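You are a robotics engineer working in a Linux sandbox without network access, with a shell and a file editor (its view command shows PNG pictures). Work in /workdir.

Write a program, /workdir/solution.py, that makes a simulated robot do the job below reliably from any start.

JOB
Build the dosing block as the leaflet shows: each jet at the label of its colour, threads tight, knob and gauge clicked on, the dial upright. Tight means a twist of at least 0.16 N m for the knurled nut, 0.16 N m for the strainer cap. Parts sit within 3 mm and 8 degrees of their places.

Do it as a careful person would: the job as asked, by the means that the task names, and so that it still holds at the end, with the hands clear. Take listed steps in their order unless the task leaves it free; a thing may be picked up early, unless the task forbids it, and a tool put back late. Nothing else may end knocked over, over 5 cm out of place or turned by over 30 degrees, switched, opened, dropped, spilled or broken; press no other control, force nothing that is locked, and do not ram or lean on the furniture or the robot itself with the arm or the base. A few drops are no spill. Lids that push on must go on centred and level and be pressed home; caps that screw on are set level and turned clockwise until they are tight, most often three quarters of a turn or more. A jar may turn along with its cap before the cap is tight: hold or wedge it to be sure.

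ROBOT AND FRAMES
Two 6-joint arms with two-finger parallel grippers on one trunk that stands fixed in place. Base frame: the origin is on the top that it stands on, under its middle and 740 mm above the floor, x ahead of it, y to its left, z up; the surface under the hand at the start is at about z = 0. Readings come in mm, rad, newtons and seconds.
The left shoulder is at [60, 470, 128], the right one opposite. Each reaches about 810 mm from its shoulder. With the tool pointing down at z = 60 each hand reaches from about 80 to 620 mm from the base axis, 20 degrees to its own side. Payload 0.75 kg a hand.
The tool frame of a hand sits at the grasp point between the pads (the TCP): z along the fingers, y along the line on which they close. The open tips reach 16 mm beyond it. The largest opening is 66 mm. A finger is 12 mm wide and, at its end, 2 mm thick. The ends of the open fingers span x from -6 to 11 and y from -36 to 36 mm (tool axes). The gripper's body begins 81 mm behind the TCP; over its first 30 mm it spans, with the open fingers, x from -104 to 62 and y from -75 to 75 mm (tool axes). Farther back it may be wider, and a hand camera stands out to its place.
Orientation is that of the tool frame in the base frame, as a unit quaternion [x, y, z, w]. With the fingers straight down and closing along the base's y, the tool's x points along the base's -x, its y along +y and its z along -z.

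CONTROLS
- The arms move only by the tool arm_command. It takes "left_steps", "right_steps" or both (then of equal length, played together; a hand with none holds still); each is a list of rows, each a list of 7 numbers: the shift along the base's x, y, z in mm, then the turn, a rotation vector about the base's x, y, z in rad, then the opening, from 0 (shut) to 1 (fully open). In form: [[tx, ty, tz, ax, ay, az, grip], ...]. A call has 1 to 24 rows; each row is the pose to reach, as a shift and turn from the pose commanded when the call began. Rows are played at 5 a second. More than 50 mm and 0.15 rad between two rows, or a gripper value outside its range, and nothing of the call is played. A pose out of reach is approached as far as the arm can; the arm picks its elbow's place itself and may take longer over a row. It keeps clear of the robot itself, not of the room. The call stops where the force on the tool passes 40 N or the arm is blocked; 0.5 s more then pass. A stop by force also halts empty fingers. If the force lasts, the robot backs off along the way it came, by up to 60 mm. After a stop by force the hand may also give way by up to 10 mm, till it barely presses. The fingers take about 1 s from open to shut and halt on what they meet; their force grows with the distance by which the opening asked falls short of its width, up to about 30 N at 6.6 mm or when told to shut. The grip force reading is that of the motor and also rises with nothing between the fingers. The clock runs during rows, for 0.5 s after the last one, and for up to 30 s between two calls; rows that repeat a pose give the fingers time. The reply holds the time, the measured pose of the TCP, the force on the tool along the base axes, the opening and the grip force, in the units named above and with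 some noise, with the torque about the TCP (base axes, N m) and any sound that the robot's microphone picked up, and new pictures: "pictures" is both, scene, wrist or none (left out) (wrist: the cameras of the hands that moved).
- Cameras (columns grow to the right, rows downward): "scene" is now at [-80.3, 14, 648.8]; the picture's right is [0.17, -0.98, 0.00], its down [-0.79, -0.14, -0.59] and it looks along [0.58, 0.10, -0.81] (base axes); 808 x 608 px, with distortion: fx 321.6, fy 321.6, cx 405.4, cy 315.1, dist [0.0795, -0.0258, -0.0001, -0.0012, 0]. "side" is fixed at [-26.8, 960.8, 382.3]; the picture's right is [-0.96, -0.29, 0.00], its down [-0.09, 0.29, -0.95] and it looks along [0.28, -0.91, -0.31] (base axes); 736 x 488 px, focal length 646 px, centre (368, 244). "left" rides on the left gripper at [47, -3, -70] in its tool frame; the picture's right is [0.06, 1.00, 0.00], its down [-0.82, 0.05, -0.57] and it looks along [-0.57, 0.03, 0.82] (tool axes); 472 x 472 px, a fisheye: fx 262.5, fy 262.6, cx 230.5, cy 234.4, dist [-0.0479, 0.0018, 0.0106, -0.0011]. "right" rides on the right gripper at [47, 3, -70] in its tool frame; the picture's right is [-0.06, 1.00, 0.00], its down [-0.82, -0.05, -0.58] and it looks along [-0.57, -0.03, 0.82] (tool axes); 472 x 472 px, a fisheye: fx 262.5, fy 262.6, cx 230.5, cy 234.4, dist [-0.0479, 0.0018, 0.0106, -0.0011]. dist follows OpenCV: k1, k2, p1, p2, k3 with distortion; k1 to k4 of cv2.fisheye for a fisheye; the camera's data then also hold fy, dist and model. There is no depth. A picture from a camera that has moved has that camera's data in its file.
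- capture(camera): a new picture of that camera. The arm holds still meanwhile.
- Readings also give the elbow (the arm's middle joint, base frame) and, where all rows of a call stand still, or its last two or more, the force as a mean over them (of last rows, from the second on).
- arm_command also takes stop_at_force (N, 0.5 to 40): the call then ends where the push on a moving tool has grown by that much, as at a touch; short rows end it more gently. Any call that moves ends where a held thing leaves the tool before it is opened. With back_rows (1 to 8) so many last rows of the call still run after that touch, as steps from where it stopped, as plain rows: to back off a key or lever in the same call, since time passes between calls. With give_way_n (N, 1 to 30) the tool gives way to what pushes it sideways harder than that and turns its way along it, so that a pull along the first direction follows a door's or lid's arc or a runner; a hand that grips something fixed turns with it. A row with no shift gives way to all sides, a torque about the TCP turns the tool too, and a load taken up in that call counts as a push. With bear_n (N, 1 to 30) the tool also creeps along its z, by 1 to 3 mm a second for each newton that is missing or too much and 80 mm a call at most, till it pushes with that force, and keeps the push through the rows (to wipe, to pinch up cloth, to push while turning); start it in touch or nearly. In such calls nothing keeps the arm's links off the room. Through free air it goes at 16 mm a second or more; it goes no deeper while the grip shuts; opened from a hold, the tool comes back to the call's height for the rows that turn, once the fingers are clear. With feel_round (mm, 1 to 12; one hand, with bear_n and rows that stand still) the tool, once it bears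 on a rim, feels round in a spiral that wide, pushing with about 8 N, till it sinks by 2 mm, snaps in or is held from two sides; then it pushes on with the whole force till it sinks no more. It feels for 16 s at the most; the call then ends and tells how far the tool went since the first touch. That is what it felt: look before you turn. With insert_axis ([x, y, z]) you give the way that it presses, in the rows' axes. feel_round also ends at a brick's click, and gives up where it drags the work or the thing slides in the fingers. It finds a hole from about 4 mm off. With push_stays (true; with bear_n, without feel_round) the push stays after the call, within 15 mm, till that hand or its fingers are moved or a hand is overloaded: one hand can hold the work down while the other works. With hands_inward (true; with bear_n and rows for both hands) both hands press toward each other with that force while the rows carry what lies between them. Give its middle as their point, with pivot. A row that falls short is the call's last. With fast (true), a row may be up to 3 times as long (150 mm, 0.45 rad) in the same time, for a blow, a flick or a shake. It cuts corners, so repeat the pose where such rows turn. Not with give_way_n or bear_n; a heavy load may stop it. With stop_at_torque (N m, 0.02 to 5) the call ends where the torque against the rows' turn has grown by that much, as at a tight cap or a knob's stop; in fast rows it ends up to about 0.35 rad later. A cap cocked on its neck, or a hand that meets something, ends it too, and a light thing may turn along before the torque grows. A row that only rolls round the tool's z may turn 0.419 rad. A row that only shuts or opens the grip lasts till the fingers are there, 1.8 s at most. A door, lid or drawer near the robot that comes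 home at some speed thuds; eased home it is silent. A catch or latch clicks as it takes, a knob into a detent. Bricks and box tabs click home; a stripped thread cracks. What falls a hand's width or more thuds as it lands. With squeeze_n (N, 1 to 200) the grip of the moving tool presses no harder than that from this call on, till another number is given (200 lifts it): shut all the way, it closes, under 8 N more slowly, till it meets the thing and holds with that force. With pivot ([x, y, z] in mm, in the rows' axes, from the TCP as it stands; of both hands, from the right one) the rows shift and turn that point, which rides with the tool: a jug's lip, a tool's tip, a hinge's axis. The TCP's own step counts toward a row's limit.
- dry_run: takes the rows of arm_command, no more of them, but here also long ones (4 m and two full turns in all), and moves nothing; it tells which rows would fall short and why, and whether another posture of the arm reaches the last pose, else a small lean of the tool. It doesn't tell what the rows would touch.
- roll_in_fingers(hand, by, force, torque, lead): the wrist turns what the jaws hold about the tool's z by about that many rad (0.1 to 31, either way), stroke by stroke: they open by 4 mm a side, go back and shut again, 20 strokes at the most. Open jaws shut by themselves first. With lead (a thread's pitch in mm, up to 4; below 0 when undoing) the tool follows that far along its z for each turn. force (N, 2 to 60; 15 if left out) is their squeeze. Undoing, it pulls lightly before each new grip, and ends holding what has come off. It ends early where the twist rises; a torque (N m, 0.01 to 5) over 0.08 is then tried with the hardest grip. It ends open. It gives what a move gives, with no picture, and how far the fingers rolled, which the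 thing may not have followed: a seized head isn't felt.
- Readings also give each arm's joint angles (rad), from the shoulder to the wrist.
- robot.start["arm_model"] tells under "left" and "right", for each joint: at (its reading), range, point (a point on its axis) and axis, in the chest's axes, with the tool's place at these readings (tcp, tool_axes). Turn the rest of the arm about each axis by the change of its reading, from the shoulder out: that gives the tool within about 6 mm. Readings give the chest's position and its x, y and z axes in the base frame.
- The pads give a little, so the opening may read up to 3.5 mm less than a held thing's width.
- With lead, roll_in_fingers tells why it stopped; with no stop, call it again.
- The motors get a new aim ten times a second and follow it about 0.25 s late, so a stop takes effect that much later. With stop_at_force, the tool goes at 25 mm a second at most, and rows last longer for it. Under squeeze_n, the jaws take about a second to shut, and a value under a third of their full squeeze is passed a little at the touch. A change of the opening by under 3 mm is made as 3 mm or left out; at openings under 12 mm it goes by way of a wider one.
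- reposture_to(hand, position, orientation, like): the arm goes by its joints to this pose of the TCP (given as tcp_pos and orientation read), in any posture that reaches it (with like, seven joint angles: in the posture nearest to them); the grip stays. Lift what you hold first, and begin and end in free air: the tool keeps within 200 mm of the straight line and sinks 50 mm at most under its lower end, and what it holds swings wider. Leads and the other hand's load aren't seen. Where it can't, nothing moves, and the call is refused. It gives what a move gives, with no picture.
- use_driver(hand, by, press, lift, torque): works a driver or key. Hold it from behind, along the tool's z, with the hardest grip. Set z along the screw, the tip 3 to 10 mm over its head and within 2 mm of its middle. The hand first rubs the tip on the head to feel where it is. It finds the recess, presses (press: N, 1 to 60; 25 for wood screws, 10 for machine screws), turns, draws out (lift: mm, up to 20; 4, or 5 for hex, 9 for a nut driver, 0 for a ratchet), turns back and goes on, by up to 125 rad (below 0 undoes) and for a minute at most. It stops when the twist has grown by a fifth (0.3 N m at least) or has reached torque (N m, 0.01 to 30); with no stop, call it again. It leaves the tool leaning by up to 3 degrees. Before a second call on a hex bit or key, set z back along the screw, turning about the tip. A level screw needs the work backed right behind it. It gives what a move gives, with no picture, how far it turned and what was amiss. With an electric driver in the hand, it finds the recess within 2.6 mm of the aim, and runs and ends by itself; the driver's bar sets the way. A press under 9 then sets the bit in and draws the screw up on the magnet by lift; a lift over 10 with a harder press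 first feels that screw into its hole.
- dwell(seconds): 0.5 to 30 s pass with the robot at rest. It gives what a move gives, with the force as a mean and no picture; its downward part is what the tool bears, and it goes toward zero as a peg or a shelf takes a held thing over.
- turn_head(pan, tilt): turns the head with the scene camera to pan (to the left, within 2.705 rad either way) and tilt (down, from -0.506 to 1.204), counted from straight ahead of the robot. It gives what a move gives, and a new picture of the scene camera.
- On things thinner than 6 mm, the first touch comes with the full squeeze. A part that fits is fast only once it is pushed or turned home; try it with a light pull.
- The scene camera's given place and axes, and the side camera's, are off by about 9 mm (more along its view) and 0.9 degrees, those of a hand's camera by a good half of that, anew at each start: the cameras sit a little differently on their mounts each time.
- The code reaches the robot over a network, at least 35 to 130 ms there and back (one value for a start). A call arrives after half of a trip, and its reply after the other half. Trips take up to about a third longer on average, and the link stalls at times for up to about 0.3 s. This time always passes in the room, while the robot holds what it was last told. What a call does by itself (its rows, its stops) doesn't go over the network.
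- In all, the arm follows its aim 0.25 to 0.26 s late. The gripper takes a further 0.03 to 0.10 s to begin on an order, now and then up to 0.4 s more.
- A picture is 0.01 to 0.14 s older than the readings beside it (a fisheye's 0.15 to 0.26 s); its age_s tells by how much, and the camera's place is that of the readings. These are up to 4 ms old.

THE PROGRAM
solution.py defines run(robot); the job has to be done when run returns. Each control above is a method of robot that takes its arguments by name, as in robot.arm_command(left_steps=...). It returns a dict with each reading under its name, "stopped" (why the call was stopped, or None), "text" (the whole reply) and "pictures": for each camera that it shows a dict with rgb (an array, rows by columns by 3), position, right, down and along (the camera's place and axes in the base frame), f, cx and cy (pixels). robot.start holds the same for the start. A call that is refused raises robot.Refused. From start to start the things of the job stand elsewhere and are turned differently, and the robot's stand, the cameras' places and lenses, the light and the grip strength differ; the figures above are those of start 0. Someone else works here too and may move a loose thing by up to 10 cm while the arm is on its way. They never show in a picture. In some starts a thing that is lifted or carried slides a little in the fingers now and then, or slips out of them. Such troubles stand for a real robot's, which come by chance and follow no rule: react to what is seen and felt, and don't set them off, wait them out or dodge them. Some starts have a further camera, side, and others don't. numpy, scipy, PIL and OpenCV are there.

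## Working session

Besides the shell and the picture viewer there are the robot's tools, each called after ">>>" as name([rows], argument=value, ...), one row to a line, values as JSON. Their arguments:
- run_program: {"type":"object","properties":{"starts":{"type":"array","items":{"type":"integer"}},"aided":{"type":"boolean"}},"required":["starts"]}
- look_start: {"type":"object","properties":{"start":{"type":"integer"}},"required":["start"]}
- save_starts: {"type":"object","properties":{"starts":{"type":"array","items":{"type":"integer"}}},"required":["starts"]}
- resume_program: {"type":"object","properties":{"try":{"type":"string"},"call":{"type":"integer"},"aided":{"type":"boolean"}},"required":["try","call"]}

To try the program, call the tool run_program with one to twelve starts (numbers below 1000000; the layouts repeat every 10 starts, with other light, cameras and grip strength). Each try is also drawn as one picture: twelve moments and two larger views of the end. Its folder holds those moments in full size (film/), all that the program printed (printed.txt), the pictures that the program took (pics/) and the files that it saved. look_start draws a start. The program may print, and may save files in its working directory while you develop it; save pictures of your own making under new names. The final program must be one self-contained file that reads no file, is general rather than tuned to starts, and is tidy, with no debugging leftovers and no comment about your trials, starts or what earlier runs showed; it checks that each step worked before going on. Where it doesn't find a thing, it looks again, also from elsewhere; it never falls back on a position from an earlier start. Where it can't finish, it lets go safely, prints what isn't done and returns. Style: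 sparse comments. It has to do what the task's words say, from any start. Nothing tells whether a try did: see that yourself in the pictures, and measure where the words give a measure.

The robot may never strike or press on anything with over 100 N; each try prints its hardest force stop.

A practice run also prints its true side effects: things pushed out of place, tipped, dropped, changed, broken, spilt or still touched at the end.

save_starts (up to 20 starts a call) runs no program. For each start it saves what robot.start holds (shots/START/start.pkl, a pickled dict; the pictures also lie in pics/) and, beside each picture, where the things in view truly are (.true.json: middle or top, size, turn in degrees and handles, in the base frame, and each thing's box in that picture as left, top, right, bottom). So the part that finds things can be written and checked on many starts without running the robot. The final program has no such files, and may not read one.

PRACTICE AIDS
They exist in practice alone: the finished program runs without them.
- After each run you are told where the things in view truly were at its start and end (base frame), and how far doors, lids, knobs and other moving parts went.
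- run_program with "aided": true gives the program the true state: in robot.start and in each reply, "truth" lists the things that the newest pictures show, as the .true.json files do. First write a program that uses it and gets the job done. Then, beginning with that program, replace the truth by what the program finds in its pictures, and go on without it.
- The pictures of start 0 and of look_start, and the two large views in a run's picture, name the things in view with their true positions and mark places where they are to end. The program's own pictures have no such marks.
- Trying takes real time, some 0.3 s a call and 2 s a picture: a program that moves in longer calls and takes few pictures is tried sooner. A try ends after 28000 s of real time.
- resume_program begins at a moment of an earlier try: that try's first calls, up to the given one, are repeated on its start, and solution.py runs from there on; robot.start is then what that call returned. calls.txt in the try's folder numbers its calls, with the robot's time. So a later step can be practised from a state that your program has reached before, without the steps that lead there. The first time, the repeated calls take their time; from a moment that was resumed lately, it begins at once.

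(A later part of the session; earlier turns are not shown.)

View /tmp/a.png

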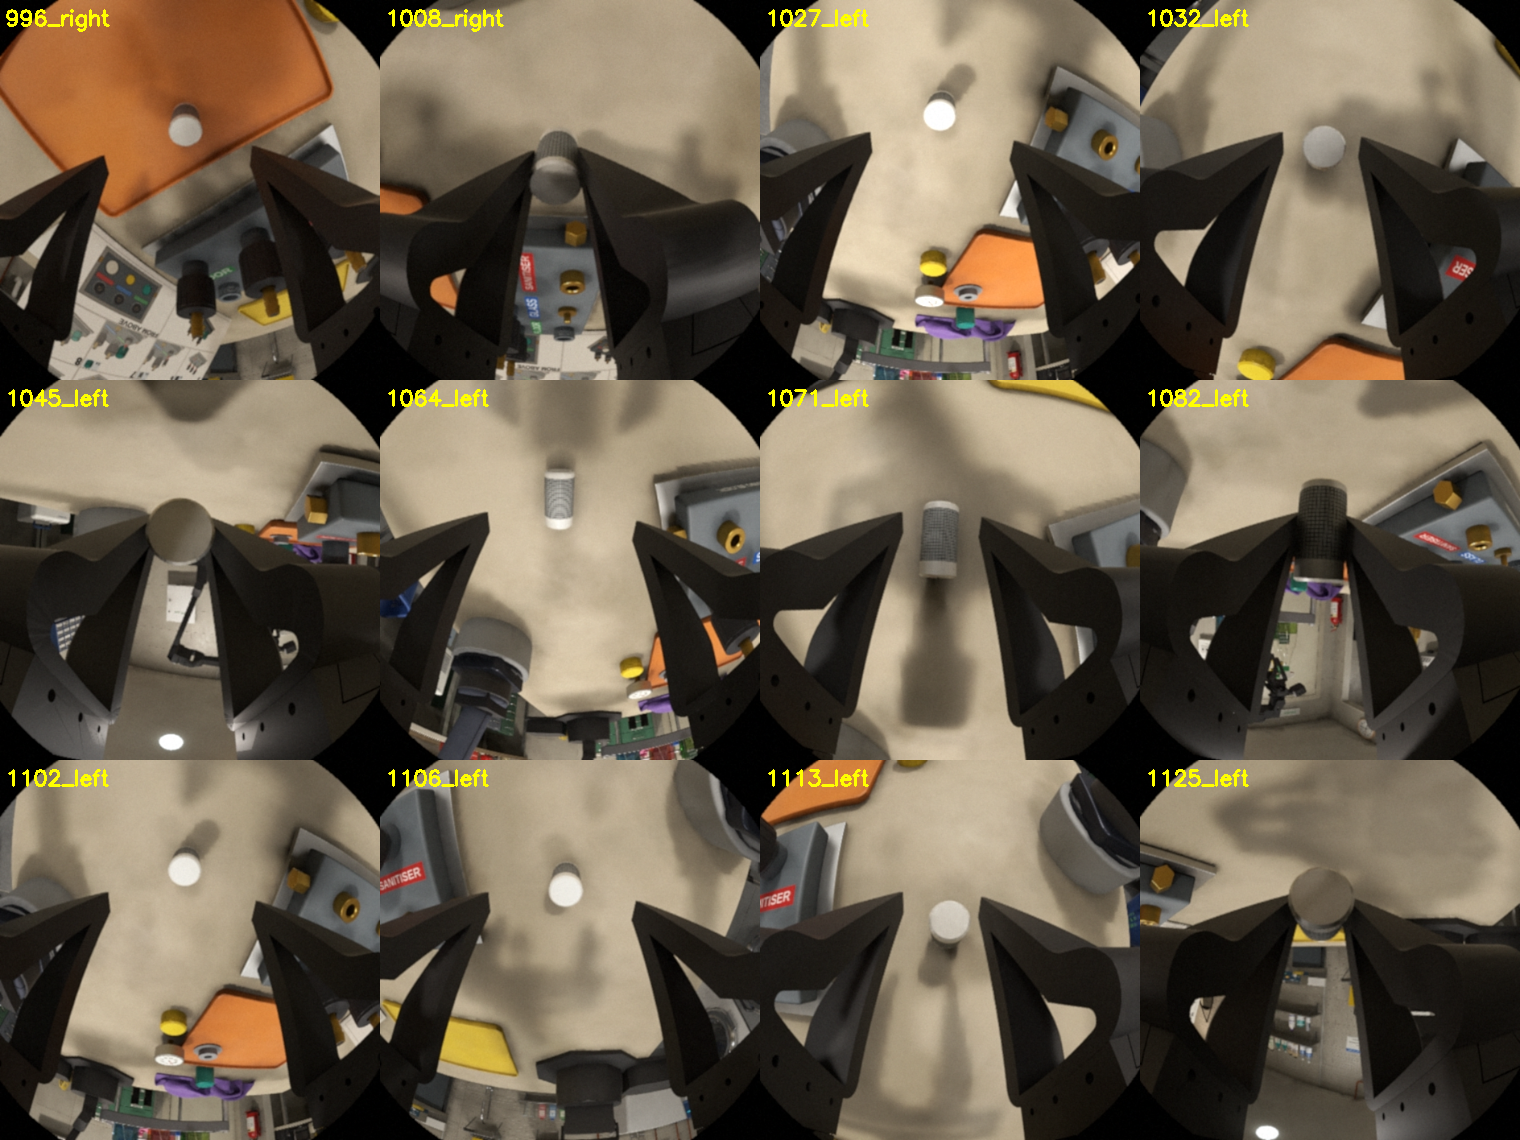

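```bash
cd /workdir/dev; cat p3_parts.py; python - <<'E'
import cv2, numpy as np
d='/workdir/runs/036_start175/pics/'
fs=['1125_left','1213_left','1235_left','1239_left','1245_left','1256_left','1280_left','1292_left','1295_left','1314_left','1321_right','1335_right']
t=[]
for f in fs:
    im=cv2.resize(cv2.imread(d+f+'.png'),(380,380)); cv2.putText(im,f,(5,25),0,0.7,(0,255,255),2); t.append(im)
cv2.imwrite('/tmp/a.png',np.vstack([np.hstack(t[i:i+4]) for i in range(0,12,4)]))
E
```

```text
# ---------------------------------------------------------------- parts

@dataclass(frozen=True)
class Kind:
    """A round part, from its foot up."""
    name: str
    layers: tuple      # radius, bottom, top
    rings: tuple       # further visible circles: radius, height
    hue: tuple         # ranges for the colour of its upper face
    saturation: tuple
    value: tuple       # relative to the surroundings
    face: int          # the layer that has this face
    held: int          # the layer that is gripped
    tips: float        # height of the fingertips when gripping
    bore: float = 0.0  # radius of the opening in its foot
    leans: tuple = (1.57,)  # tilts at which it can lie
    side: object = None     # the piece whose colour tells it when it has fallen
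    bevel: float = None     # height of an edge that hardly shows

    @property
    def height(self):
        return max([top for _, _, top in self.layers] + [z for _, z in self.rings])

    @property
    def radius(self):
        return max(radius for radius, _, _ in self.layers)

    @property
    def width(self):
        return 2 * self.layers[self.held][0]

    @property
    def slack(self):
        """A tilt from which it safely rocks back onto its foot."""
        return 0.4 * np.arctan(2 * self.layers[0][0] / self.height)

    def likeness(self, rgb, level):
        hsv = cv2.cvtColor(rgb.clip(0, 235).reshape(-1, 1, 3), cv2.COLOR_RGB2HSV).reshape(rgb.shape)
        hue, saturation, value = (hsv[..., 0] + 60) % 360 - 60, hsv[..., 1], rgb.max(-1)
        margins = [np.minimum(x - low, high - x) / soft for x, (low, high), soft in
                   ((hue, self.hue, 5), (saturation, self.saturation, 0.08), (value / level, self.value, 0.12))]
        return np.clip(np.min(margins, 0) + 0.5, 0, 1)


ANY, VIVID, PALE, BRIGHT = (-99, 999), (0.3, 9), (-9, 0.2), (1.0, 99)
BRASS = (30, 52)
VALVE = Kind("check valve", ((9.5, 0, 13.7), (12.45, 13.7, 26)), ((6.35, 26),), ANY, PALE, BRIGHT, 1, 1, 16.5,
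             leans=(1.4, 1.57))
JETS = {colour: Kind(colour + " jet", ((5.5, 0, 6.5), (8.75, 6.5, 17)), ((1.0, 17),), hue, VIVID, ANY, 1, 1, 9.0)
        for colour, hue in (("red", (-30, 12)), ("green", (95, 160)), ("blue", (198, 245)))}
TAIL = Kind("hose tail", ((12.75, 0, 13), (5.25, 13, 43)), ((3.45, 43),), BRASS, (0.4, 9), ANY, 0, 1, 17.0,
            bore=9.2, leans=(1.57, 1.86))
NUT = Kind("knurled nut", ((19.3, 0, 38),), ((6.9, 38),), ANY, (-9, 0.45), (-9, 1.0), 0, 0, 14.0, bore=15.5)
STRAINER = Kind("mesh strainer", ((9.85, 0, 40),), ((9.85, 8.5), (9.85, 36.4)), ANY, PALE, BRIGHT, 0, 0, 22.0,
                side=Kind("band", ((9.85, 0, 8.5),), (), ANY, PALE, (0.85, 99), 0, 0, 0.0))
CAP = Kind("strainer cap", ((18.9, 0, 40.8),), ((16.0, 44),), (160, 195), VIVID, ANY, 0, 0, 17.0, bore=15.6)
KNOB = Kind("flow knob", ((16.9, 0, 18.6),), ((15.1, 21),), (44, 68), (0.4, 9), ANY, 0, 0, 7.0, bore=4.3)
GAUGE = Kind("gauge", ((4.45, 0, 11.2), (8.95, 11.2, 17), (21.95, 18.8, 37.2)), ((20.9, 17), (20.05, 38), (1.3, 38)),
             ANY, PALE, BRIGHT, 2, 2, 21.0, leans=(1.57, 0.8), bevel=18.8,
             side=Kind("stem", ((6.0, 0, 17),), (), BRASS, (0.4, 9), ANY, 0, 0, 0.0))
PROPPED = (0.5, 1.1, 2.05, 2.65)  # further tilts, of a thing that leans on something
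KINDS = [VALVE, *JETS.values(), TAIL, NUT, STRAINER, CAP, KNOB, GAUGE]


class Thing:
    def __init__(self, kind, pose, score=0.0):
        self.kind, self.pose, self.score = kind, pose, score

    @property
    def middle(self):
        return self.pose(self.kind.height / 2 * EZ)

    @property
    def lowest(self):
        rise = self.pose.axis[2]
        return self.pose.p[2] + min(z * rise - radius * np.sqrt(max(0, 1 - rise ** 2))
                                    for radius, *ends in self.kind.layers for z in ends)

    @property
    def merit(self):
        return self.score - 0.06 * (self.pose.tilt > 0.2) - 0.05 * (self.pose.tilt > 2.9)

    def shows_dial(self, view):
        return self.kind is GAUGE and unit(view.pose.p - self.middle) @ self.pose.axis > 0.4

    def outline(self, view, others=()):
        eye, parts = self.pose.inv()(view.pose.p), []
        for radius, bottom, top in self.kind.layers:
            parts += [circle(z * EZ, radius, count=int(12 + 1.6 * radius)) for z in (bottom, top) if z != self.kind.bevel]
            for side in (1, -1) if norm(eye[:2]) > radius else ():
                out = heading(bearing(eye) + side * np.arccos(radius / norm(eye[:2])))
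                parts.append(line(radius * out + bottom * EZ, radius * out + top * EZ, out, int(1 + (top - bottom) / 2.5)))
        parts += [circle(z * EZ, radius, count=int(8 + radius)) for radius, z in self.kind.rings]
        if self.kind.bore:
            parts.append(circle(np.zeros(3), self.kind.bore, LIGHTER, int(8 + 2 * self.kind.bore)))
        edges = Edges.join(parts).moved(self.pose)
        covered = hidden(edges.points, view.pose.p, self.pose, self.kind.layers, -0.25)
        if eye[2] < self.kind.height:
            covered |= self.pose.inv()(edges.points)[:, 2] > max(self.kind.height, self.kind.layers[-1][2] + 0.2) - 0.1
        for other in others:
            if other is not self:
                covered |= hidden(edges.points, view.pose.p, other.pose, other.kind.layers, 0.5)
        edges = edges.only(~covered)
        cells = np.round(view.project(edges.points) / (1.5 * view.scale(self.middle))) @ [1, 1j]
        return edges.only(np.unique(cells, return_index=True)[1])

    def fit(self, view, spread, reaches, others=(), enough=0.45):
        """Moves the thing to where the picture shows it. The reaches are in mm."""
        if self.shows_dial(view):
            self.pose, self.score = match_dial(view, self.pose, spread, round(2 * reaches[0]))
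            return
        sharp = view.scale(self.middle)
        match = align(view, self.outline(view, others), self.middle, spread, [max(1.5, mm * sharp) for mm in reaches])
        score = match.score * min(1, match.seen / enough)
        self.pose, self.score = match.motion * self.pose, score ** 0.7 if self.kind is GAUGE else score

    def snap(self, view, reach):
        """Shifts the thing level to where its outline matches best."""
        points, along = self.outline(view).data[:, :2].transpose(1, 0, 2)
        uv = view.project(points)
        phase = -np.exp(2j * np.angle((view.project(points + 0.1 * along) - uv) @ [1, 1j]))
        shifts = grid(np.zeros(3), reach, 1.25).reshape(-1, 3)
        moved = uv + (view.project(self.middle + shifts) - view.project(self.middle))[:, None]
        scores = sample(view.slopes, moved).reshape(len(shifts), -1) @ np.c_[phase.real, phase.imag].ravel() / len(uv)
        self.pose, self.score = Pose(self.pose.p + shifts[scores.argmax()], self.pose.R), scores.max()

    def right_way_round(self, view):
        """Whether the end that faces the camera is dark where it is open, and only there."""
        kind, eye = self.kind, self.pose.inv()(view.pose.p)
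        end = (eye[2] > 0) * kind.height * EZ

        def light(radius):
            return np.median(view.colours(self.pose(circle(end, radius).points)).sum(1))

        if kind in (VALVE, *JETS.values()) and abs(unit(eye)[2]) > 0.6 and view.scale(self.middle) > 1.4:
            darkest = view.colours(self.pose(grid(end, 1.5, 0.5))).sum(-1).min()
            return (darkest < 0.88 * light(kind.rings[0][0] + 2.3)) == (eye[2] > 0)
        if kind not in (NUT, CAP, KNOB) or -0.3 * norm(eye) < eye[2] < kind.height + 0.3 * norm(eye):
            return True
        dark = 0.7 * light((kind.bore + kind.radius) / 2)
        if eye[2] < 0:
            return light(0.7 * kind.bore) < dark
        return light(0.7 * kind.bore) > dark and (kind is not NUT or light(3) < dark)

    def refine(self, view, others):
        if self.pose.tilt < 0.2:
            self.fit(view, (2, 2, 3, 0.03, 0.03, 1e-4), (1.5, 1, 0.7), others)
        else:
            self.fit(view, (2, 2, 2, 0.05, 0.05, 0.05), (1.5, 1, 0.7), others)

    def colour_share(self, view):
        """How much of its upper face, or of its side if it lies, has its kind's colour."""
        face_up = self.pose.tilt < 0.2 or self.shows_dial(view)
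        kind = self.kind if face_up else self.kind.side or self.kind
        radius, bottom, top = kind.layers[kind.face]
        if face_up or abs(self.pose.axis[2]) > 0.9 and kind is self.kind:
            points = self.pose(circle((top if self.pose.axis[2] > 0 else bottom) * EZ, 0.78 * radius).points)
        else:
            toward = unit(view.pose.p - self.middle + 100 * EZ)
            toward = unit(toward - self.pose.axis * (toward @ self.pose.axis))
            points = np.array([self.pose(z * EZ) + radius * rot(self.pose.axis * turn) @ toward
                               for z in np.linspace(bottom + 1.5, top - 1.5, 6) for turn in (-0.5, 0, 0.5)])
        rgb = view.colours(points[view.sees(points)]) if view.sees(points).sum() > 8 else np.zeros((1, 3), np.float32)
        glare = 0.4 * (kind.hue is BRASS) * (rgb[:, :2].min(1) > view.level)
        return float(np.maximum(kind.likeness(rgb, view.level), glare).mean())


def patches(view, kind, points):
    """How much a round or distinct patch of the kind's colour and size shows at each point of a grid."""
    step, radius = norm(points[0, 1] - points[0, 0]), kind.layers[kind.face][0]
    seen, rgb = view.sees(points).astype(np.float32), view.colours(points)
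    offsets = grid(np.zeros(3), step * np.ceil((radius + 7) / step), step) @ [1, 1j, 0]

    def mean(values, inner, outer, weight=1.0):
        ring = ((abs(offsets) >= inner) & (abs(offsets) <= outer)).astype(np.float32)
        return cv2.filter2D(values * seen, -1, ring * weight) / np.maximum(cv2.filter2D(seen, -1, ring), 0.7 * ring.sum())

    like = kind.likeness(rgb, view.level)
    slope, phase = edge_directions(rgb, 0.003), np.exp(2j * np.angle(offsets))
    roundness = sum(mean(part(slope), radius - 1.2, radius + 1.2, part(phase)) for part in (np.real, np.imag))
    return mean(like, 0.5 * radius, radius) * (roundness + 0.5) - 0.5 * mean(like, radius + 1.5, radius + 7)


def tilted(tilts):
    return [rot(heading(spin) * tilt) for spin in SPINS for tilt in tilts]


def settle(view, trials):
    """The likeliest of these roughly placed things, fitted to the picture."""
    for thing in trials:
        thing.snap(view, 1.25 * round(4 + 0.4 * thing.kind.radius))
    trials = sorted(trials, key=lambda trial: -trial.score)[:8]
    for thing in trials:
        level = abs(thing.pose.axis[2]) > 0.99
        thing.fit(view, (2, 2, 2, 1e-4, 1e-4, 1e-4) if level else (2, 2, 2, 0.05, 0.05, 0.15), (3, 2))
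        if thing.score > 0.2:
            thing.fit(view, (2, 2, 4, 0.03, 0.03, 1e-4) if level else (2, 2, 3, 0.08, 0.08, 0.1), (2, 1.5, 1, 0.7),
                      enough=0.6 if thing.pose.tilt < 0.2 else 0.85)
    return trials


def detect(view, kind, centre, half, floor, allowed, fallen=False):
    """The things of this kind that the picture shows round the centre, where it is allowed."""
    def places(piece, height):
        points = grid(np.r_[centre[:2], floor + height], half + 2 * kind.radius, 1.5)
        merit = patches(view, piece, points)
        peaks = (merit == cv2.dilate(merit, np.ones((11, 11)))) & (merit > 0.2)
        ranked = points[peaks][np.argsort(-merit[peaks])]
        return [(piece, p) for p in ranked if apart(p, centre) < half and allowed(p)][:6 + 3 * fallen]

    def guess(piece, place, R):
        thing, ray = Thing(kind, Pose(R=R)), place - view.pose.p
        patch = thing.pose(np.mean(piece.layers[piece.face][1:]) * EZ)
        thing.pose.p = place + (patch[2] - thing.lowest + floor - place[2]) * ray / ray[2] - patch
        return thing

    def likely(candidates, turns, least):
        return [thing for piece, place in candidates for thing in settle(view, [guess(piece, place, R) for R in turns])
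                if thing.score > least and -7 - 0.015 * view.pose.p[2] * fallen < thing.lowest - floor < 12
                and thing.colour_share(view) > 0.42 and thing.right_way_round(view)]

    least = 0.5 if kind.saturation is VIVID else 0.58
    candidates = places(kind, kind.layers[kind.face][2])
    found = likely(candidates, [np.eye(3)], least)
    if fallen and not any(thing.score > 0.75 and thing.pose.tilt < 0.12 for thing in found):
        if kind.side:
            candidates = [*filter(None, itertools.chain(*itertools.zip_longest(candidates, places(kind.side, kind.radius))))]
        candidates = [(piece, place) for piece, place in candidates if apart(place, view.pose.p) < 0.9 * view.pose.p[2]]
        found += likely(candidates, [DOWN], least + 0.05) + likely(candidates, tilted(kind.leans), least + 0.05)
        found = found or likely(candidates[:4], tilted(PROPPED), least + 0.12)
    return found


def standard(values):
    return unit(values - values.mean())


DIAL = np.linalg.norm(grid(np.zeros(3), 20, 0.5), axis=-1) < 19


@functools.cache
def dial_print(blur, degrees):
    """The ink on the gauge's dial, at two pixels to a millimetre."""
    def at(radius, mark):
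        return np.round(200 + 10 * radius * heading(np.radians(222 - 22 * mark))[:2] * [1, -1]).astype(int)

    ink = np.zeros((401, 401), np.uint8)
    for mark in range(13):
        cv2.line(ink, at(16.1, mark), at(18.5, mark), 255, 6)
    for text, middle in [(str(bar), at(11.6, 2 * bar)) for bar in range(7)] + [("bar", np.array([200, 306]))]:
        size = np.array(cv2.getTextSize(text, cv2.FONT_HERSHEY_SIMPLEX, 2, 1)[0])
        cv2.putText(ink, text, middle - size * [1, -1] // 2, cv2.FONT_HERSHEY_SIMPLEX, 2, 255, 8)
    cv2.line(ink, at(0, 0), at(14, 0), 255, 10)
    cv2.circle(ink, at(0, 0), 16, 255, -1)
    ink = cv2.warpAffine(ink, cv2.getRotationMatrix2D((200, 200), degrees, 1), ink.shape)
    ink = np.sqrt(cv2.GaussianBlur(ink.astype(np.float32), (0, 0), 10 * blur)[::-5, ::5] + 20)
    ink[DIAL], ink[~DIAL] = standard(ink[DIAL]), 0
    return ink


def match_dial(view, pose, spread, reach):
    """The gauge's pose by the print on its dial, with y toward the dial's top, and how well that matches."""
    top = GAUGE.height * EZ
    blur = round(float(np.hypot(0.45, 1.1 / view.scale(pose(top)))) * 4) / 4

    def marks(pose, half=20):
        light = np.log(view.colours(pose(grid(top, half, 0.5)))[..., 1] + 20)
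        dark = cv2.morphologyEx(light, cv2.MORPH_BLACKHAT, cv2.getStructuringElement(cv2.MORPH_ELLIPSE, (11, 11)))
        return np.sqrt(cv2.GaussianBlur(dark, (0, 0), 0.7) + 0.02)

    patch, options = marks(pose, 20 + reach), []
    for degrees in range(0, 360, 6):
        _, score, _, corner = cv2.minMaxLoc(cv2.matchTemplate(patch, dial_print(blur, degrees), cv2.TM_CCORR))
        options.append((-score, Pose([*(np.array(corner) / 2 - reach), 0], rot(np.radians(degrees) * EZ))))
    start, scale = pose * cheapest(options)[1], np.r_[spread[:5], 0.1]

    def moved(x):
        return about(start(top), np.r_[(x * scale)[:5], 0]) * start * Pose(R=rot(x[5] * scale[5] * EZ))

    def misfit(x):
        return standard(marks(moved(x))[DIAL]) - dial_print(blur, 0)[DIAL]

    x, steps = np.zeros(6), np.diag(np.minimum([0.15, 0.15, 0.5, 0.02, 0.02, 0.01] / scale, 1))
    if norm(misfit(x)) > 1.1:
        return pose, 0.0
    for _ in range(6):
        slope = np.array([(misfit(x + step) - misfit(x - step)) / (2 * step.sum()) for step in steps]).T
        x = np.linalg.solve(slope.T @ slope + 0.002 * np.eye(6), slope.T @ (slope @ x - misfit(x)))
    return moved(x), 1 - norm(misfit(x)) ** 2 / 2
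```

View /tmp/a.png

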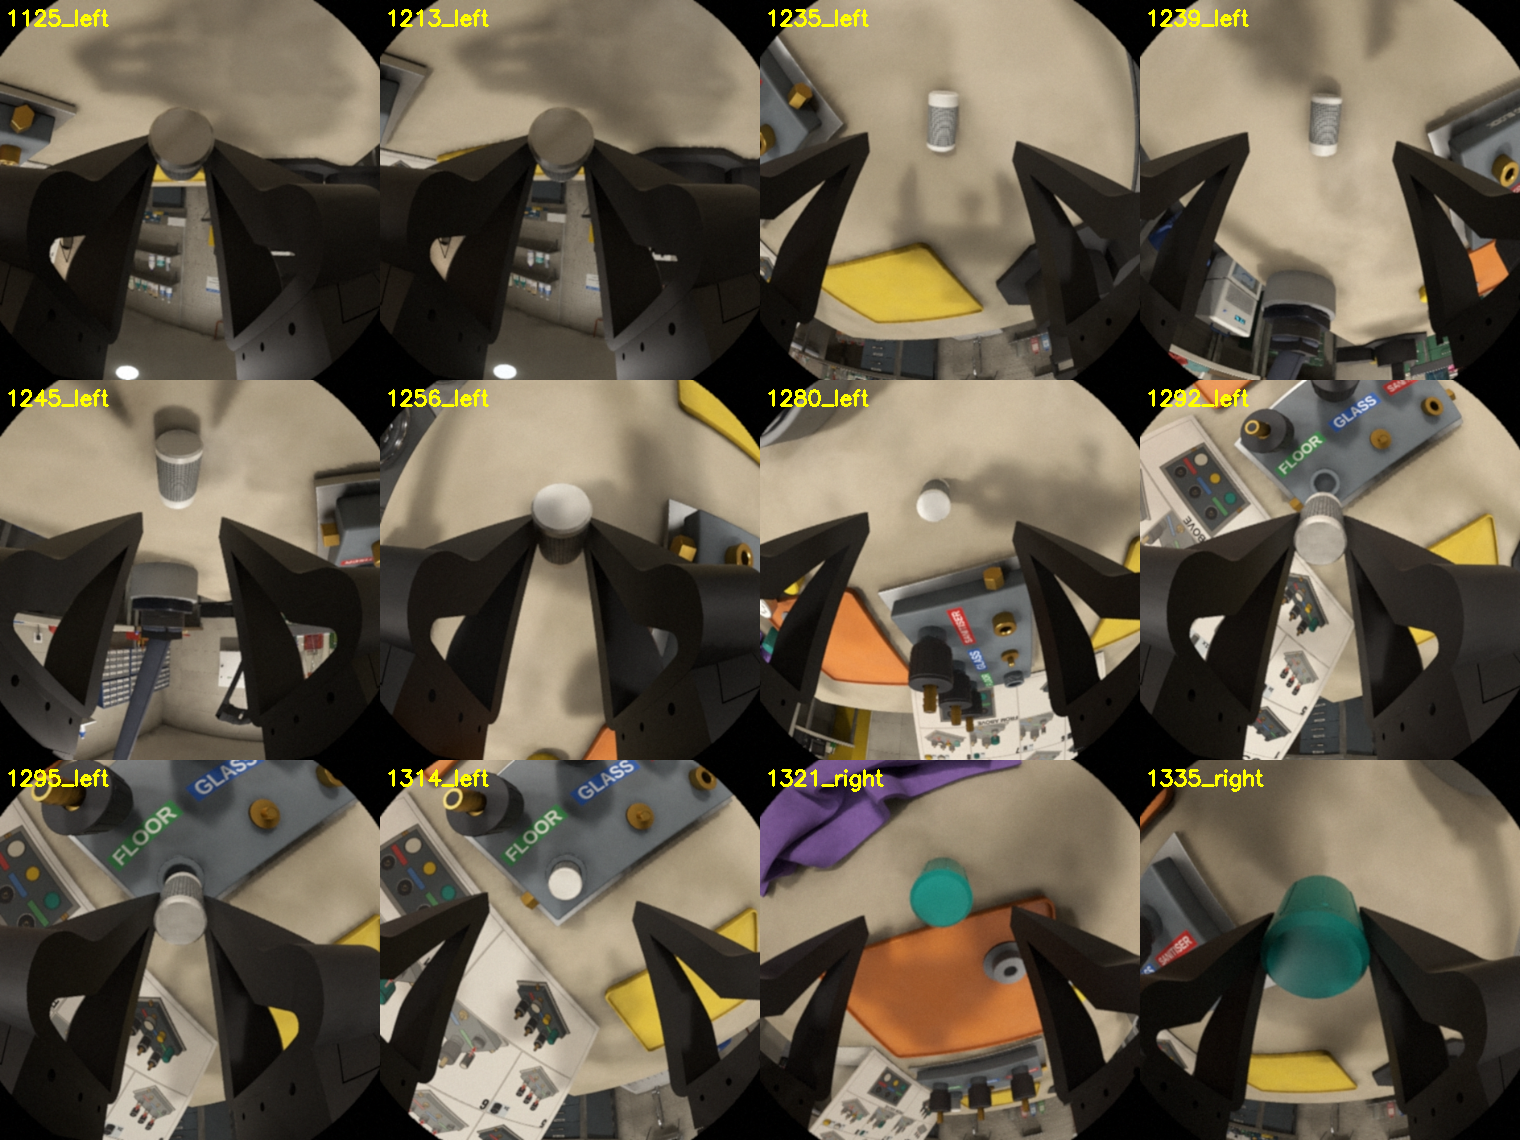

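```bash
cd /workdir/dev; sed -n 1,200p p1_vision.py; cat build.py; cat ../runs/036_start175/pics/1027_left.json; echo; awk '$1>=1085 && $1<=1200 {printf "%s:%s:%s ", $1,$2,substr($4,1,3)}' ../runs/036_start175/calls.txt
```

```text
"""Builds the dosing block: valves, jets, hose tails, nuts, strainer, cap, gauge, knob.

Each arm first calibrates itself with its hand camera on the block. All parts are then
found, gripped, set and checked by fitting their outlines to the pictures.
Lengths are in mm, angles in rad.
"""
import copy
import functools
import itertools
from dataclasses import dataclass

import cv2
import numpy as np
from scipy.optimize import least_squares
from scipy.spatial.transform import Rotation

EX, EY, EZ = np.eye(3)
DOWN = np.diag([-1.0, 1.0, -1.0])
SPINS = np.arange(24) * np.pi / 12


class Trouble(Exception):
    """A step did not work."""


def rot(vector):
    return cv2.Rodrigues(np.asarray(vector, float).reshape(3))[0]


def rotvec(matrix):
    return Rotation.from_matrix(matrix).as_rotvec()


def norm(vector):
    return float(np.linalg.norm(vector))


def apart(one, other):
    return norm((one - other)[:2])


def unit(vectors):
    return vectors / np.maximum(np.linalg.norm(vectors, axis=-1, keepdims=True), 1e-9)


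def wrap(angle):
    return (angle + np.pi) % (2 * np.pi) - np.pi


def cheapest(options):
    return min(options, key=lambda option: option[0], default=(np.inf, None))


def heading(angle):
    return np.array([np.cos(angle), np.sin(angle), 0.0])


def bearing(vector):
    return float(np.arctan2(vector[1], vector[0]))


def swing(start, end):
    """The shortest rotation from one direction to another."""
    axis = np.cross(start, end)
    return rot(unit(axis) * np.arctan2(norm(axis), start @ end))


class Pose:
    def __init__(self, p=(0, 0, 0), R=np.eye(3)):
        self.p, self.R = np.array(p, float), np.array(R, float)

    def __mul__(self, other):
        return Pose(self(other.p), self.R @ other.R)

    def __call__(self, points):
        return np.asarray(points, float) @ self.R.T + self.p

    def inv(self):
        return Pose(-self.p @ self.R, self.R.T)

    def up(self, height):
        return Pose(self.p + height * EZ, self.R)

    def minus(self, other):
        return np.r_[self.p - other.p, rotvec(self.R @ other.R.T)]

    def plus(self, step):
        return Pose(self.p + step[:3], rot(step[3:]) @ self.R)

    @property
    def axis(self):
        return self.R[:, 2]

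    @property
    def tilt(self):
        return float(np.arccos(np.clip(self.R[2, 2], -1, 1)))


def about(centre, step):
    """A shift with a turn about the given point."""
    R = rot(step[3:])
    return Pose(centre + step[:3] - R @ centre, R)


# ---------------------------------------------------------------- pictures

def sample(image, uv):
    flat = np.nan_to_num(uv.reshape(-1, 2), nan=-9).clip(-9, 9999).astype(np.float32)
    count = len(flat)
    flat = np.resize(flat, (count // 256 + 1, 256, 2))
    values = cv2.remap(image, flat, None, cv2.INTER_LINEAR)
    return values.reshape(-1, *image.shape[2:])[:count].reshape(uv.shape[:-1] + image.shape[2:])


def edge_directions(rgb, faint):
    """Each pixel's direction of change as a doubled angle, of length near one at a clear edge."""
    dy, dx = np.gradient(np.log(rgb + 20), axis=(0, 1))
    slope = ((dx + 1j * dy) ** 2).sum(-1)
    return slope / (abs(slope) + faint)


class View:
    """A picture with its lens, its place, and a mask of what is not hidden by the hand."""

    def __init__(self, picture, gain=np.ones(3)):
        self.pose = Pose(picture["position"], np.array([picture[k] for k in ("right", "down", "along")]).T)
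        self.focal = np.array([picture["f"], picture.get("fy", picture["f"])])
        self.middle = np.array([picture["cx"], picture["cy"]])
        self.dist = list(picture.get("dist", [0] * 5))
        self.fisheye = picture.get("model") == "fisheye"
        self.rgb = cv2.GaussianBlur(picture["rgb"].astype(np.float32), (0, 0), 0.7) * np.float32(gain)
        self.free = np.zeros(self.rgb.shape[:2], np.float32)
        self.free[4:-4, 4:-4] = 1
        if self.fisheye:
            v, u = np.indices(self.free.shape)
            self.free *= np.hypot(u - self.middle[0], v - self.middle[1]) < 0.97 * self.focal[0]
        top = self.free[:len(self.free) // 2] > 0
        self.level = float(np.median(self.rgb[:len(top)][top].mean(1)))
        slopes = edge_directions(self.rgb, 0.002)
        self.slopes = cv2.GaussianBlur(np.dstack([slopes.real, slopes.imag]).astype(np.float32), (0, 0), 1.2)

    def at(self, pose):
        view = copy.copy(self)
        view.pose = pose
        return view

    def project(self, points):
        x, y, z = np.moveaxis((points - self.pose.p) @ self.pose.R, -1, 0)
        k = self.dist
        if self.fisheye:
            r = np.maximum(np.hypot(x, y), 1e-9)
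            t = np.minimum(np.arctan2(r, z), 1.6)
            scale = t * np.polyval([k[3], k[2], k[1], k[0], 1], t * t) / r
            x, y = x * scale, y * scale
        else:
            x, y = x / np.maximum(z, 1), y / np.maximum(z, 1)
            r2 = np.minimum(x * x + y * y, 2.5)
            scale = np.polyval([k[4], k[1], k[0], 1], r2)
            x, y = (x * scale + 2 * k[2] * x * y + k[3] * (r2 + 2 * x * x),
                    y * scale + 2 * k[3] * x * y + k[2] * (r2 + 2 * y * y))
        return np.stack([x, y], -1) * self.focal + self.middle

    def colours(self, points):
        return sample(self.rgb, self.project(points))

    def sees(self, points):
        return sample(self.free, self.project(points)) > 0.9

    def scale(self, point):
        """Pixels to a millimetre at that point."""
        return self.focal[0] / norm(point - self.pose.p)


def grid(centre, half, step, turn=0.0):
    line = np.arange(-half, half + step / 2, step)
    return centre + line[None, :, None] * heading(turn) + line[:, None, None] * heading(turn + np.pi / 2)


def chroma(rgb):
    return rgb / (rgb.sum(-1, keepdims=True) + 15)


# ---------------------------------------------------------------- outlines

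class Edges:
    """Points on a model's edges: place, direction, outward side, and the change of colour
    that is expected on going outward (zero where it isn't known)."""

    def __init__(self, points, along, outward, tone=(0, 0, 0)):
        self.data = np.stack(np.broadcast_arrays(points, along, outward, np.array(tone, float)), 1)

    @staticmethod
    def of(data):
        return Edges(*data.transpose(1, 0, 2))

    @staticmethod
    def join(parts):
        return Edges.of(np.concatenate([part.data for part in parts]))

    @property
import sys,re,glob
# build.py [final|debug] [extra files...]
mode=sys.argv[1]; src=''.join(open(f).read() for f in sorted(glob.glob('/workdir/dev/p[0-9]_*.py')))
if mode=='final':
    src=''.join(l for l in src.splitlines(True) if not l.rstrip().endswith('#D'))
    open('/workdir/solution.py','w').write(src)
else:
    lib=src+'\nnp.set_printoptions(suppress=True,linewidth=220,precision=2)\ndef say(*a):\n    if VERBOSE: print(*[np.round(x,2) if isinstance(x,(float,np.ndarray)) else x for x in a])\nVERBOSE=True\ndef remember(**k): pass\n'
    open('/workdir/dev/lib.py','w').write(lib)
    if mode=='debug':
        extra=[open(f).read() for f in sys.argv[2:]]
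        open('/workdir/solution.py','w').write(src+'\n\n'+'\n'.join(extra)+open('/workdir/dev/dbg.py').read())
print(len(src.splitlines()),'lines')
{"position": [117.1, 137.4, 164.1], "right": [0.9595, 0.2813, 0.0093], "down": [0.224, -0.7835, 0.5795], "along": [0.1704, -0.554, -0.8149], "f": 262.5, "cx": 230.5, "cy": 234.4, "fy": 262.6, "dist": [-0.0479, 0.0018, 0.0106, -0.0011], "model": "fisheye", "age_s": 0.226}
1085:1570.9:arm 1086:1571.8:arm 1087:1572.6:arm 1088:1573.5:arm 1089:1574.3:arm 1090:1575.2:arm 1091:1576.0:arm 1092:1576.9:arm 1093:1577.7:arm 1094:1578.6:arm 1095:1579.5:arm 1096:1580.3:arm 1097:1581.2:arm 1098:1582.0:arm 1099:1582.9:arm 1100:1583.8:arm 1101:1584.6:arm 1102:1585.5:arm 1103:1586.3:arm 1104:1587.2:arm 1105:1588.0:arm 1106:1588.9:arm 1107:1589.7:arm 1108:1590.6:arm 1109:1591.4:arm 1110:1592.3:arm 1111:1593.1:arm 1112:1594.0:arm 1113:1594.8:arm 1114:1595.7:arm 1115:1596.6:arm 1116:1597.4:arm 1117:1598.3:arm 1118:1599.1:arm 1119:1600.0:arm 1120:1600.8:arm 1121:1601.7:arm 1122:1602.5:arm 1123:1603.4:arm 1124:1604.2:arm 1125:1605.1:arm 1126:1605.9:arm 1127:1606.8:arm 1128:1607.6:arm 1129:1608.5:arm 1130:1609.4:arm 1131:1610.2:arm 1132:1611.1:arm 1133:1611.9:arm 1134:1612.8:arm 1135:1613.6:arm 1136:1614.5:arm 1137:1615.3:arm 1138:1616.2:arm 1139:1617.0:arm 1140:1617.9:arm 1141:1618.8:arm 1142:1620.0:arm 1143:1621.7:arm 1144:1636.7:dry 1145:1637.8:arm 1146:1639.4:arm 1147:1640.5:arm 1148:1642.3:arm 1149:1643.2:arm 1150:1644.0:arm 1151:1644.8:arm 1152:1645.7:arm 1153:1646.6:arm 1154:1647.4:arm 1155:1648.3:arm 1156:1649.1:arm 1157:1650.0:arm 1158:1650.8:arm 1159:1651.7:arm 1160:1652.5:arm 1161:1653.4:arm 1162:1654.2:arm 1163:1656.6:arm 1164:1657.4:arm 1165:1658.5:arm 1166:1659.7:arm 1167:1662.5:arm 1168:1664.7:arm 1169:1665.8:arm 1170:1667.8:dry 1171:1672.4:arm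 1172:1674.3:arm 1173:1675.3:arm 1174:1678.3:dry 1175:1680.0:arm 1176:1680.8:arm 1177:1682.9:arm 1178:1683.9:arm 1179:1685.0:arm 1180:1686.0:arm 1181:1686.9:arm 1182:1687.8:arm 1183:1689.6:arm 1184:1691.1:arm 1185:1692.7:arm 1186:1693.6:dry 1187:1697.2:arm 1188:1698.7:arm 1189:1699.8:arm 1190:1701.6:arm 1191:1702.4:arm 1192:1703.3:arm 1193:1704.2:arm 1194:1705.0:arm 1195:1705.9:arm 1196:1706.7:arm 1197:1707.6:arm 1198:1708.4:arm 1199:1709.3:arm 1200:1710.2:arm 
```

```bash
cd /workdir/dev; python - <<'E'
import cv2, numpy as np
d='/workdir/runs/036_start175/pics/'
fs=[('996_right',(230,150)),('1027_left',(223,136)),('1102_left',(229,130)),('1106_left',(230,155)),('1280_left',(216,150)),('1295_left',(224,190)),('1314_left',(230,150)),('1008_right',(218,205))]
t=[]
for f,(x,y) in fs:
    im=cv2.imread(d+f+'.png')[y-55:y+55,x-55:x+55]
    im=cv2.resize(im,(380,380),interpolation=cv2.INTER_CUBIC); cv2.putText(im,f,(5,25),0,0.7,(0,255,255),2); t.append(im)
cv2.imwrite('/tmp/a.png',np.vstack([np.hstack(t[i:i+4]) for i in range(0,8,4)]))
E
```

```text
(no output)
```

View /tmp/a.png

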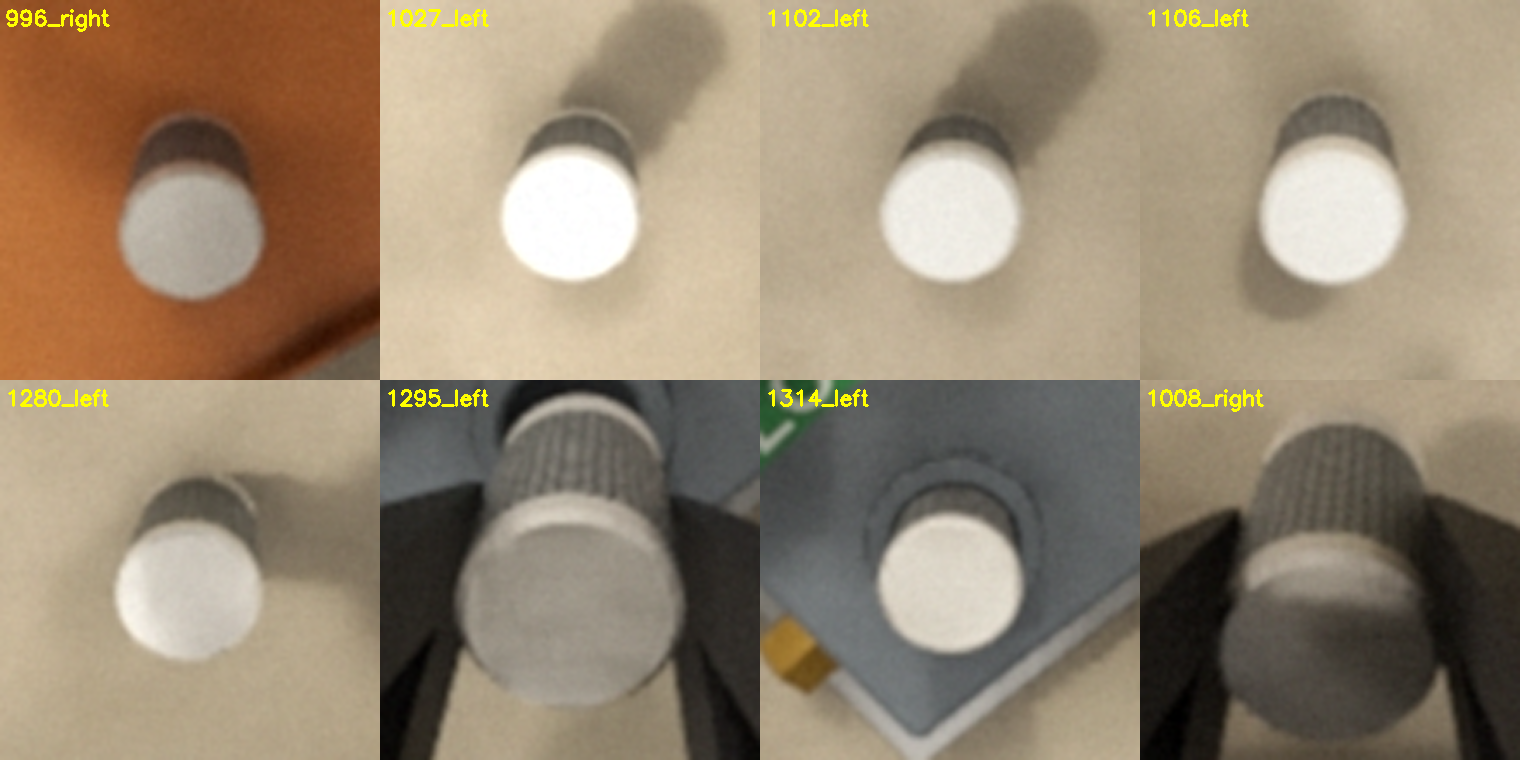

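```bash
cd /workdir/dev; ls; cat dbg.py; sed -n 470,560p p4_job.py; grep -n "def look" -A32 p2_arm.py
```

```text
a6.py
ba0.py
ba1.py
bak25
bak33
bh.py
bh_new.py
build.py
cam.py
cl.py
cov.py
dbg.py
dot.py
ds.py
e1.py
e2.py
ed.py
ends.py
ev.py
ev2.py
ev3.py
final_36.py
fing.py
fing2.py
g1.py
g2.py
g3.py
g4.py
g5.py
g6.py
hs.py
jump.py
kin.py
km.py
km2.py
lg.py
lib.py
lint.py
mkcrops.py
mkheld.py
mkset.py
old_p4.txt
p1_vision.py
p2_arm.py
p3_parts.py
p4_job.py
poses4.pkl
res.sh
rg.sh
sh1.py
sh2.py
sh3.py
sh4.py
sh5.py
snd.py
stiff.py
t1.py
t2.py
t3.py
t4.py
t5.py
t6.py
t7.py
t8.py
th.py
v1.py
x1.py
x2.py
x3.py
x4.py
xbase.py
xd.py
xm.py
xn.py
xr.py
xs.py
xt.py


# ---- debugging
import pickle, time, traceback, zlib
np.set_printoptions(suppress=True, linewidth=220, precision=2)
LOG = []
NCALL = [0]
def say(*a):
    if isinstance(a[0], str) and len(a[0]) - len(a[0].lstrip()) > globals().get("LOUD", 0): return
    with open("say.txt", "a") as f: _print(f"[{NCALL[0]}]", *[np.round(x, 2) if isinstance(x, (float, np.ndarray)) else x for x in a], file=f)
import builtins; _print = builtins.print
def print(*a): _print(f"[{NCALL[0]}]", *a); say("PRINT", *a)
class Spy:
    def __init__(s, robot): s._r = robot; s.start = robot.start; s.Refused = robot.Refused; s.keep("start", {}, robot.start)
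    def keep(s, name, k, r):
        r2 = dict(r); r2["pictures"] = {n: dict(p, rgb=cv2.imencode(".png", p["rgb"])[1]) for n, p in (r.get("pictures") or {}).items()}
        LOG.append(dict(r2, call=name, args=k, n=NCALL[0]))
    def __getattr__(s, name):
        def f(**k):
            r = getattr(s._r, name)(**k); NCALL[0] += 1; s.keep(name, k, r)
            if r.get("stopped"): say("STOPPED", r["stopped"])
            if "out of reach" in r.get("text", ""): say("SHORT")
            return r
        return f
def remember(**k): LOG[-1].update({n: copy.deepcopy(v) for n, v in k.items()})
def plain(x):
    if isinstance(x, Pose): return ("Pose", x.p, x.R)
    if isinstance(x, dict): return {k: plain(v) for k, v in x.items()}
    if isinstance(x, (list, tuple)): return [plain(v) for v in x]
    return x
_look = Arm.look
def look(self):
    v = _look(self); remember(side=self.side, cam=v.pose, tool=self.pose, mount=self.mount, gain=self.gain, errors=self.errors); return v
Arm.look = look
class Freezer(pickle.Pickler):
    def persistent_id(s, o):
        if isinstance(o, type) and o.__module__ == Pose.__module__: return ("class", o.__name__)
        if isinstance(o, Kind): return ("kind", o.name)
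        if isinstance(o, Step): return ("step", [x is o for x in s.job.steps].index(True), s.job.block.colours)
        if isinstance(o, Spy): return ("robot",)
        if isinstance(o, dict) and "text" in o and "pictures" in o: return ("reply",)
class Thawer(pickle.Unpickler):
    def persistent_load(s, p):
        if p[0] == "class": return globals()[p[1]]
        if p[0] == "kind": return [k for k in KINDS if k.name == p[1]][0]
        if p[0] == "step":
            s.steps = s.steps or plan(p[2]); return s.steps[p[1]]
        return s.robot if p[0] == "robot" else s.robot.start
def checkpoint(job):
    if not globals().get("SAVE"): return
    with open(f"state_{NCALL[0]}.pkl", "wb") as f:
        p = Freezer(f); p.job = job; p.dump(job)
    say("checkpoint", len(job.bench.done))
def restore(robot, path):
    t = Thawer(open(path, "rb")); t.robot, t.steps = robot, None; job = t.load(); job.steps = t.steps or plan(job.block.colours)
    NCALL[0] = int(path.split("_")[-1][:-4]); return job
_run = run
def run(robot):
    t = time.time()
    try: _run(Spy(robot))
    except Exception: print(traceback.format_exc())
    pickle.dump(plain(LOG), open("log.pkl", "wb")); print("calls", NCALL[0], "real", round(time.time() - t), "cpu", round(time.process_time()), "sim", LOG[-1].get("time_s"))

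    def use(self, hand):
        for other in self.hands:
            if other is not hand:
                other.park()
        return hand

    # ------------------------------------------------------------ finding

    def spot_block(self, fresh):
        """The block as the head's camera shows it."""
        if not fresh:
            score, block = find_block(View(self.robot.start["pictures"]["scene"]), np.array([300.0, 0, 0]), 260)
            if score > 0.6:
                return block
        for hand in self.hands:
            hand.park()
        for pan in (0.2, -0.3, 0.6):
            picture = self.robot.turn_head(pan=pan, tilt=1.0)["pictures"]["scene"]
            score, block = find_block(View(picture), np.array([300.0, 0, 0]), 300)
            if score > 0.5:
                return block
        raise Trouble("the dosing block is not to be seen")

    def prepare(self, fresh):
        if self.bench and not fresh:  #D
            return  #D
        block = self.spot_block(fresh)
        self.bench, self.steps = Bench(block, self.hands), plan(block.colours)
        self.hands.sort(key=lambda hand: norm(hand.chain.shoulder - block.pose.p))
        for hand in self.hands:
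            hand.bench = self.bench
            calibrate(self.use(hand), block, known=hand is not self.hands[0])
            for turn, reach in NEAR_VIEWS:
                hand.survey(turn, reach)
        say("loose", [(t.kind.name, *t.pose.p.round().astype(int).tolist()) for t in self.bench.loose])  #D

    def find_block_again(self, hand):
        last = self.block.pose
        for yaw, height in ((0, 240), (1.6, 240), (-1.6, 280)):
            yaw += bearing(last.p - hand.chain.shoulder)
            hand.travel(hand.leaned(Pose(last.p * [1, 1, 0] + height * EZ, rot(yaw * EZ) @ DOWN), 1.0) or hand.pose)
            view = hand.look()
            _, block = find_block(view, last.p, 130, colours=self.block.colours)
            if block is not None:
                self.block.pose = Pose([*block.pose.p[:2], last.p[2]], rot(bearing(block.pose.R[:, 0]) * EZ))
                if self.bench.see_block(view):
                    return
            self.block.pose = last
        raise Trouble("the dosing block is not to be seen")

    def search(self, kind):
        """Looks round more and more widely, and pauses after each look."""
        yield
        visited = []
        for lost, point in self.bench.hints[::-1]:
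            if lost is kind and len(visited) < 3 and all(apart(point, other) > 60 for other in visited):
                visited.append(point)
                hand = min(self.hands, key=lambda hand: norm(hand.chain.shoulder - point))
                for turn in (0, 2.1, -2.1):
                    yield self.use(hand).look_down(point, bearing(point - hand.chain.shoulder) + turn, kind)
        for hand in sorted(self.hands, key=lambda hand: sum(apart(hand.chain.shoulder, point) for point in visited[:1])):
            for turn, reach in NEAR_VIEWS + FAR_VIEWS:
                yield self.use(hand).survey(turn, reach, kind)
        self.bench.misses.clear()

    def take(self, fitter, step, handed):
        """Finds the step's part and picks it up, or what is in the way of that.
        The more often it has been handed on, the more the fitter is preferred."""
        def effort(hand):
            helper = hand is not fitter
            return hand.effort(thing, helper) + 2 * handed * helper + apart(thing.middle, hand.chain.shoulder) / 250

        def awkwardness(held):
            return min(9, self.spin_for(hand, step, held)[0] / 2) if step.kind is GAUGE and hand is fitter else 0

        tried = []
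        for _ in self.search(step.kind):
            while things := [thing for thing in self.bench.loose
                             if thing.kind is step.kind and count_near(tried, thing) < 1 + (thing.merit > 0.6)]:
                thing = max(things, key=lambda thing: thing.merit)
                hand = sorted(self.hands, key=effort)[count_near(tried, thing)]
                tried.append(thing.middle)
                found = hand.grasp_for(thing)[1] and self.use(hand).inspect(thing, awkwardness)
                if other := found and self.bench.in_the_way(*found):
                    say("in the way", other.kind.name)  #D
                    found = hand.inspect(other) or hand.inspect(found[0], awkwardness)
                if found:
                    return hand.pick(*found)
                if thing.merit > 0.7:
                    self.bench.hints.append((step.kind, thing.middle))
265:    def look(self):
266-        picture = self.play(np.zeros((2, 6)), pictures="wrist")["pictures"][self.side]
267-        view = View(picture, self.gain)
268-        if self.nominal is None:
269-            self.mount = self.nominal = self.read.inv() * view.pose
270-        self.read.R = view.pose.R @ self.nominal.R.T
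271-        in_hand = view.at(self.mount)
272-        view.free[int(view.middle[1] + 0.45 * view.focal[1]):] = 0
273-        for side in (1, -1):
274-            corners = in_hand.project(finger_hull(self.gap - 1.5, side, np.arange(-1, 70, 5)))
275-            cv2.fillConvexPoly(view.free, cv2.convexHull(corners.round().astype(np.int32)), 0)
276-        return view.at(self.pose * self.mount)
277-
278-
279-# ---------------------------------------------------------------- calibration
280-
281-ARM_SPREAD = [0.02, 0.02, 0.03, 0.03, 0.05, 0.05, 0.006, 0.006, 1, 1, 1]
282-MOUNT_SPREAD = [5, 5, 5, 0.012, 0.012, 0.012]
283-
284-
285-def weights(info, floor):
286-    return np.linalg.cholesky(np.linalg.inv(np.linalg.pinv(info) + np.diag(floor) ** 2)).T
287-
288-
289-class Calibration:
290-    """Fits an arm's errors and its camera's mount to pictures of the block and of the fingers."""
291-
292-    def __init__(self, arm, block, known):
293-        self.arm, self.block, self.home = arm, block, block.pose
294-        block_spread = [0.5, 0.5, 0.2, 1e-3, 1e-3, 2e-3] if known else [50, 50, 0.2, 1e-3, 1e-3, 0.2]
295-        self.spread = np.r_[ARM_SPREAD, MOUNT_SPREAD, block_spread]
296-        self.shots, self.views, self.fingers = [], [], None
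297-
```

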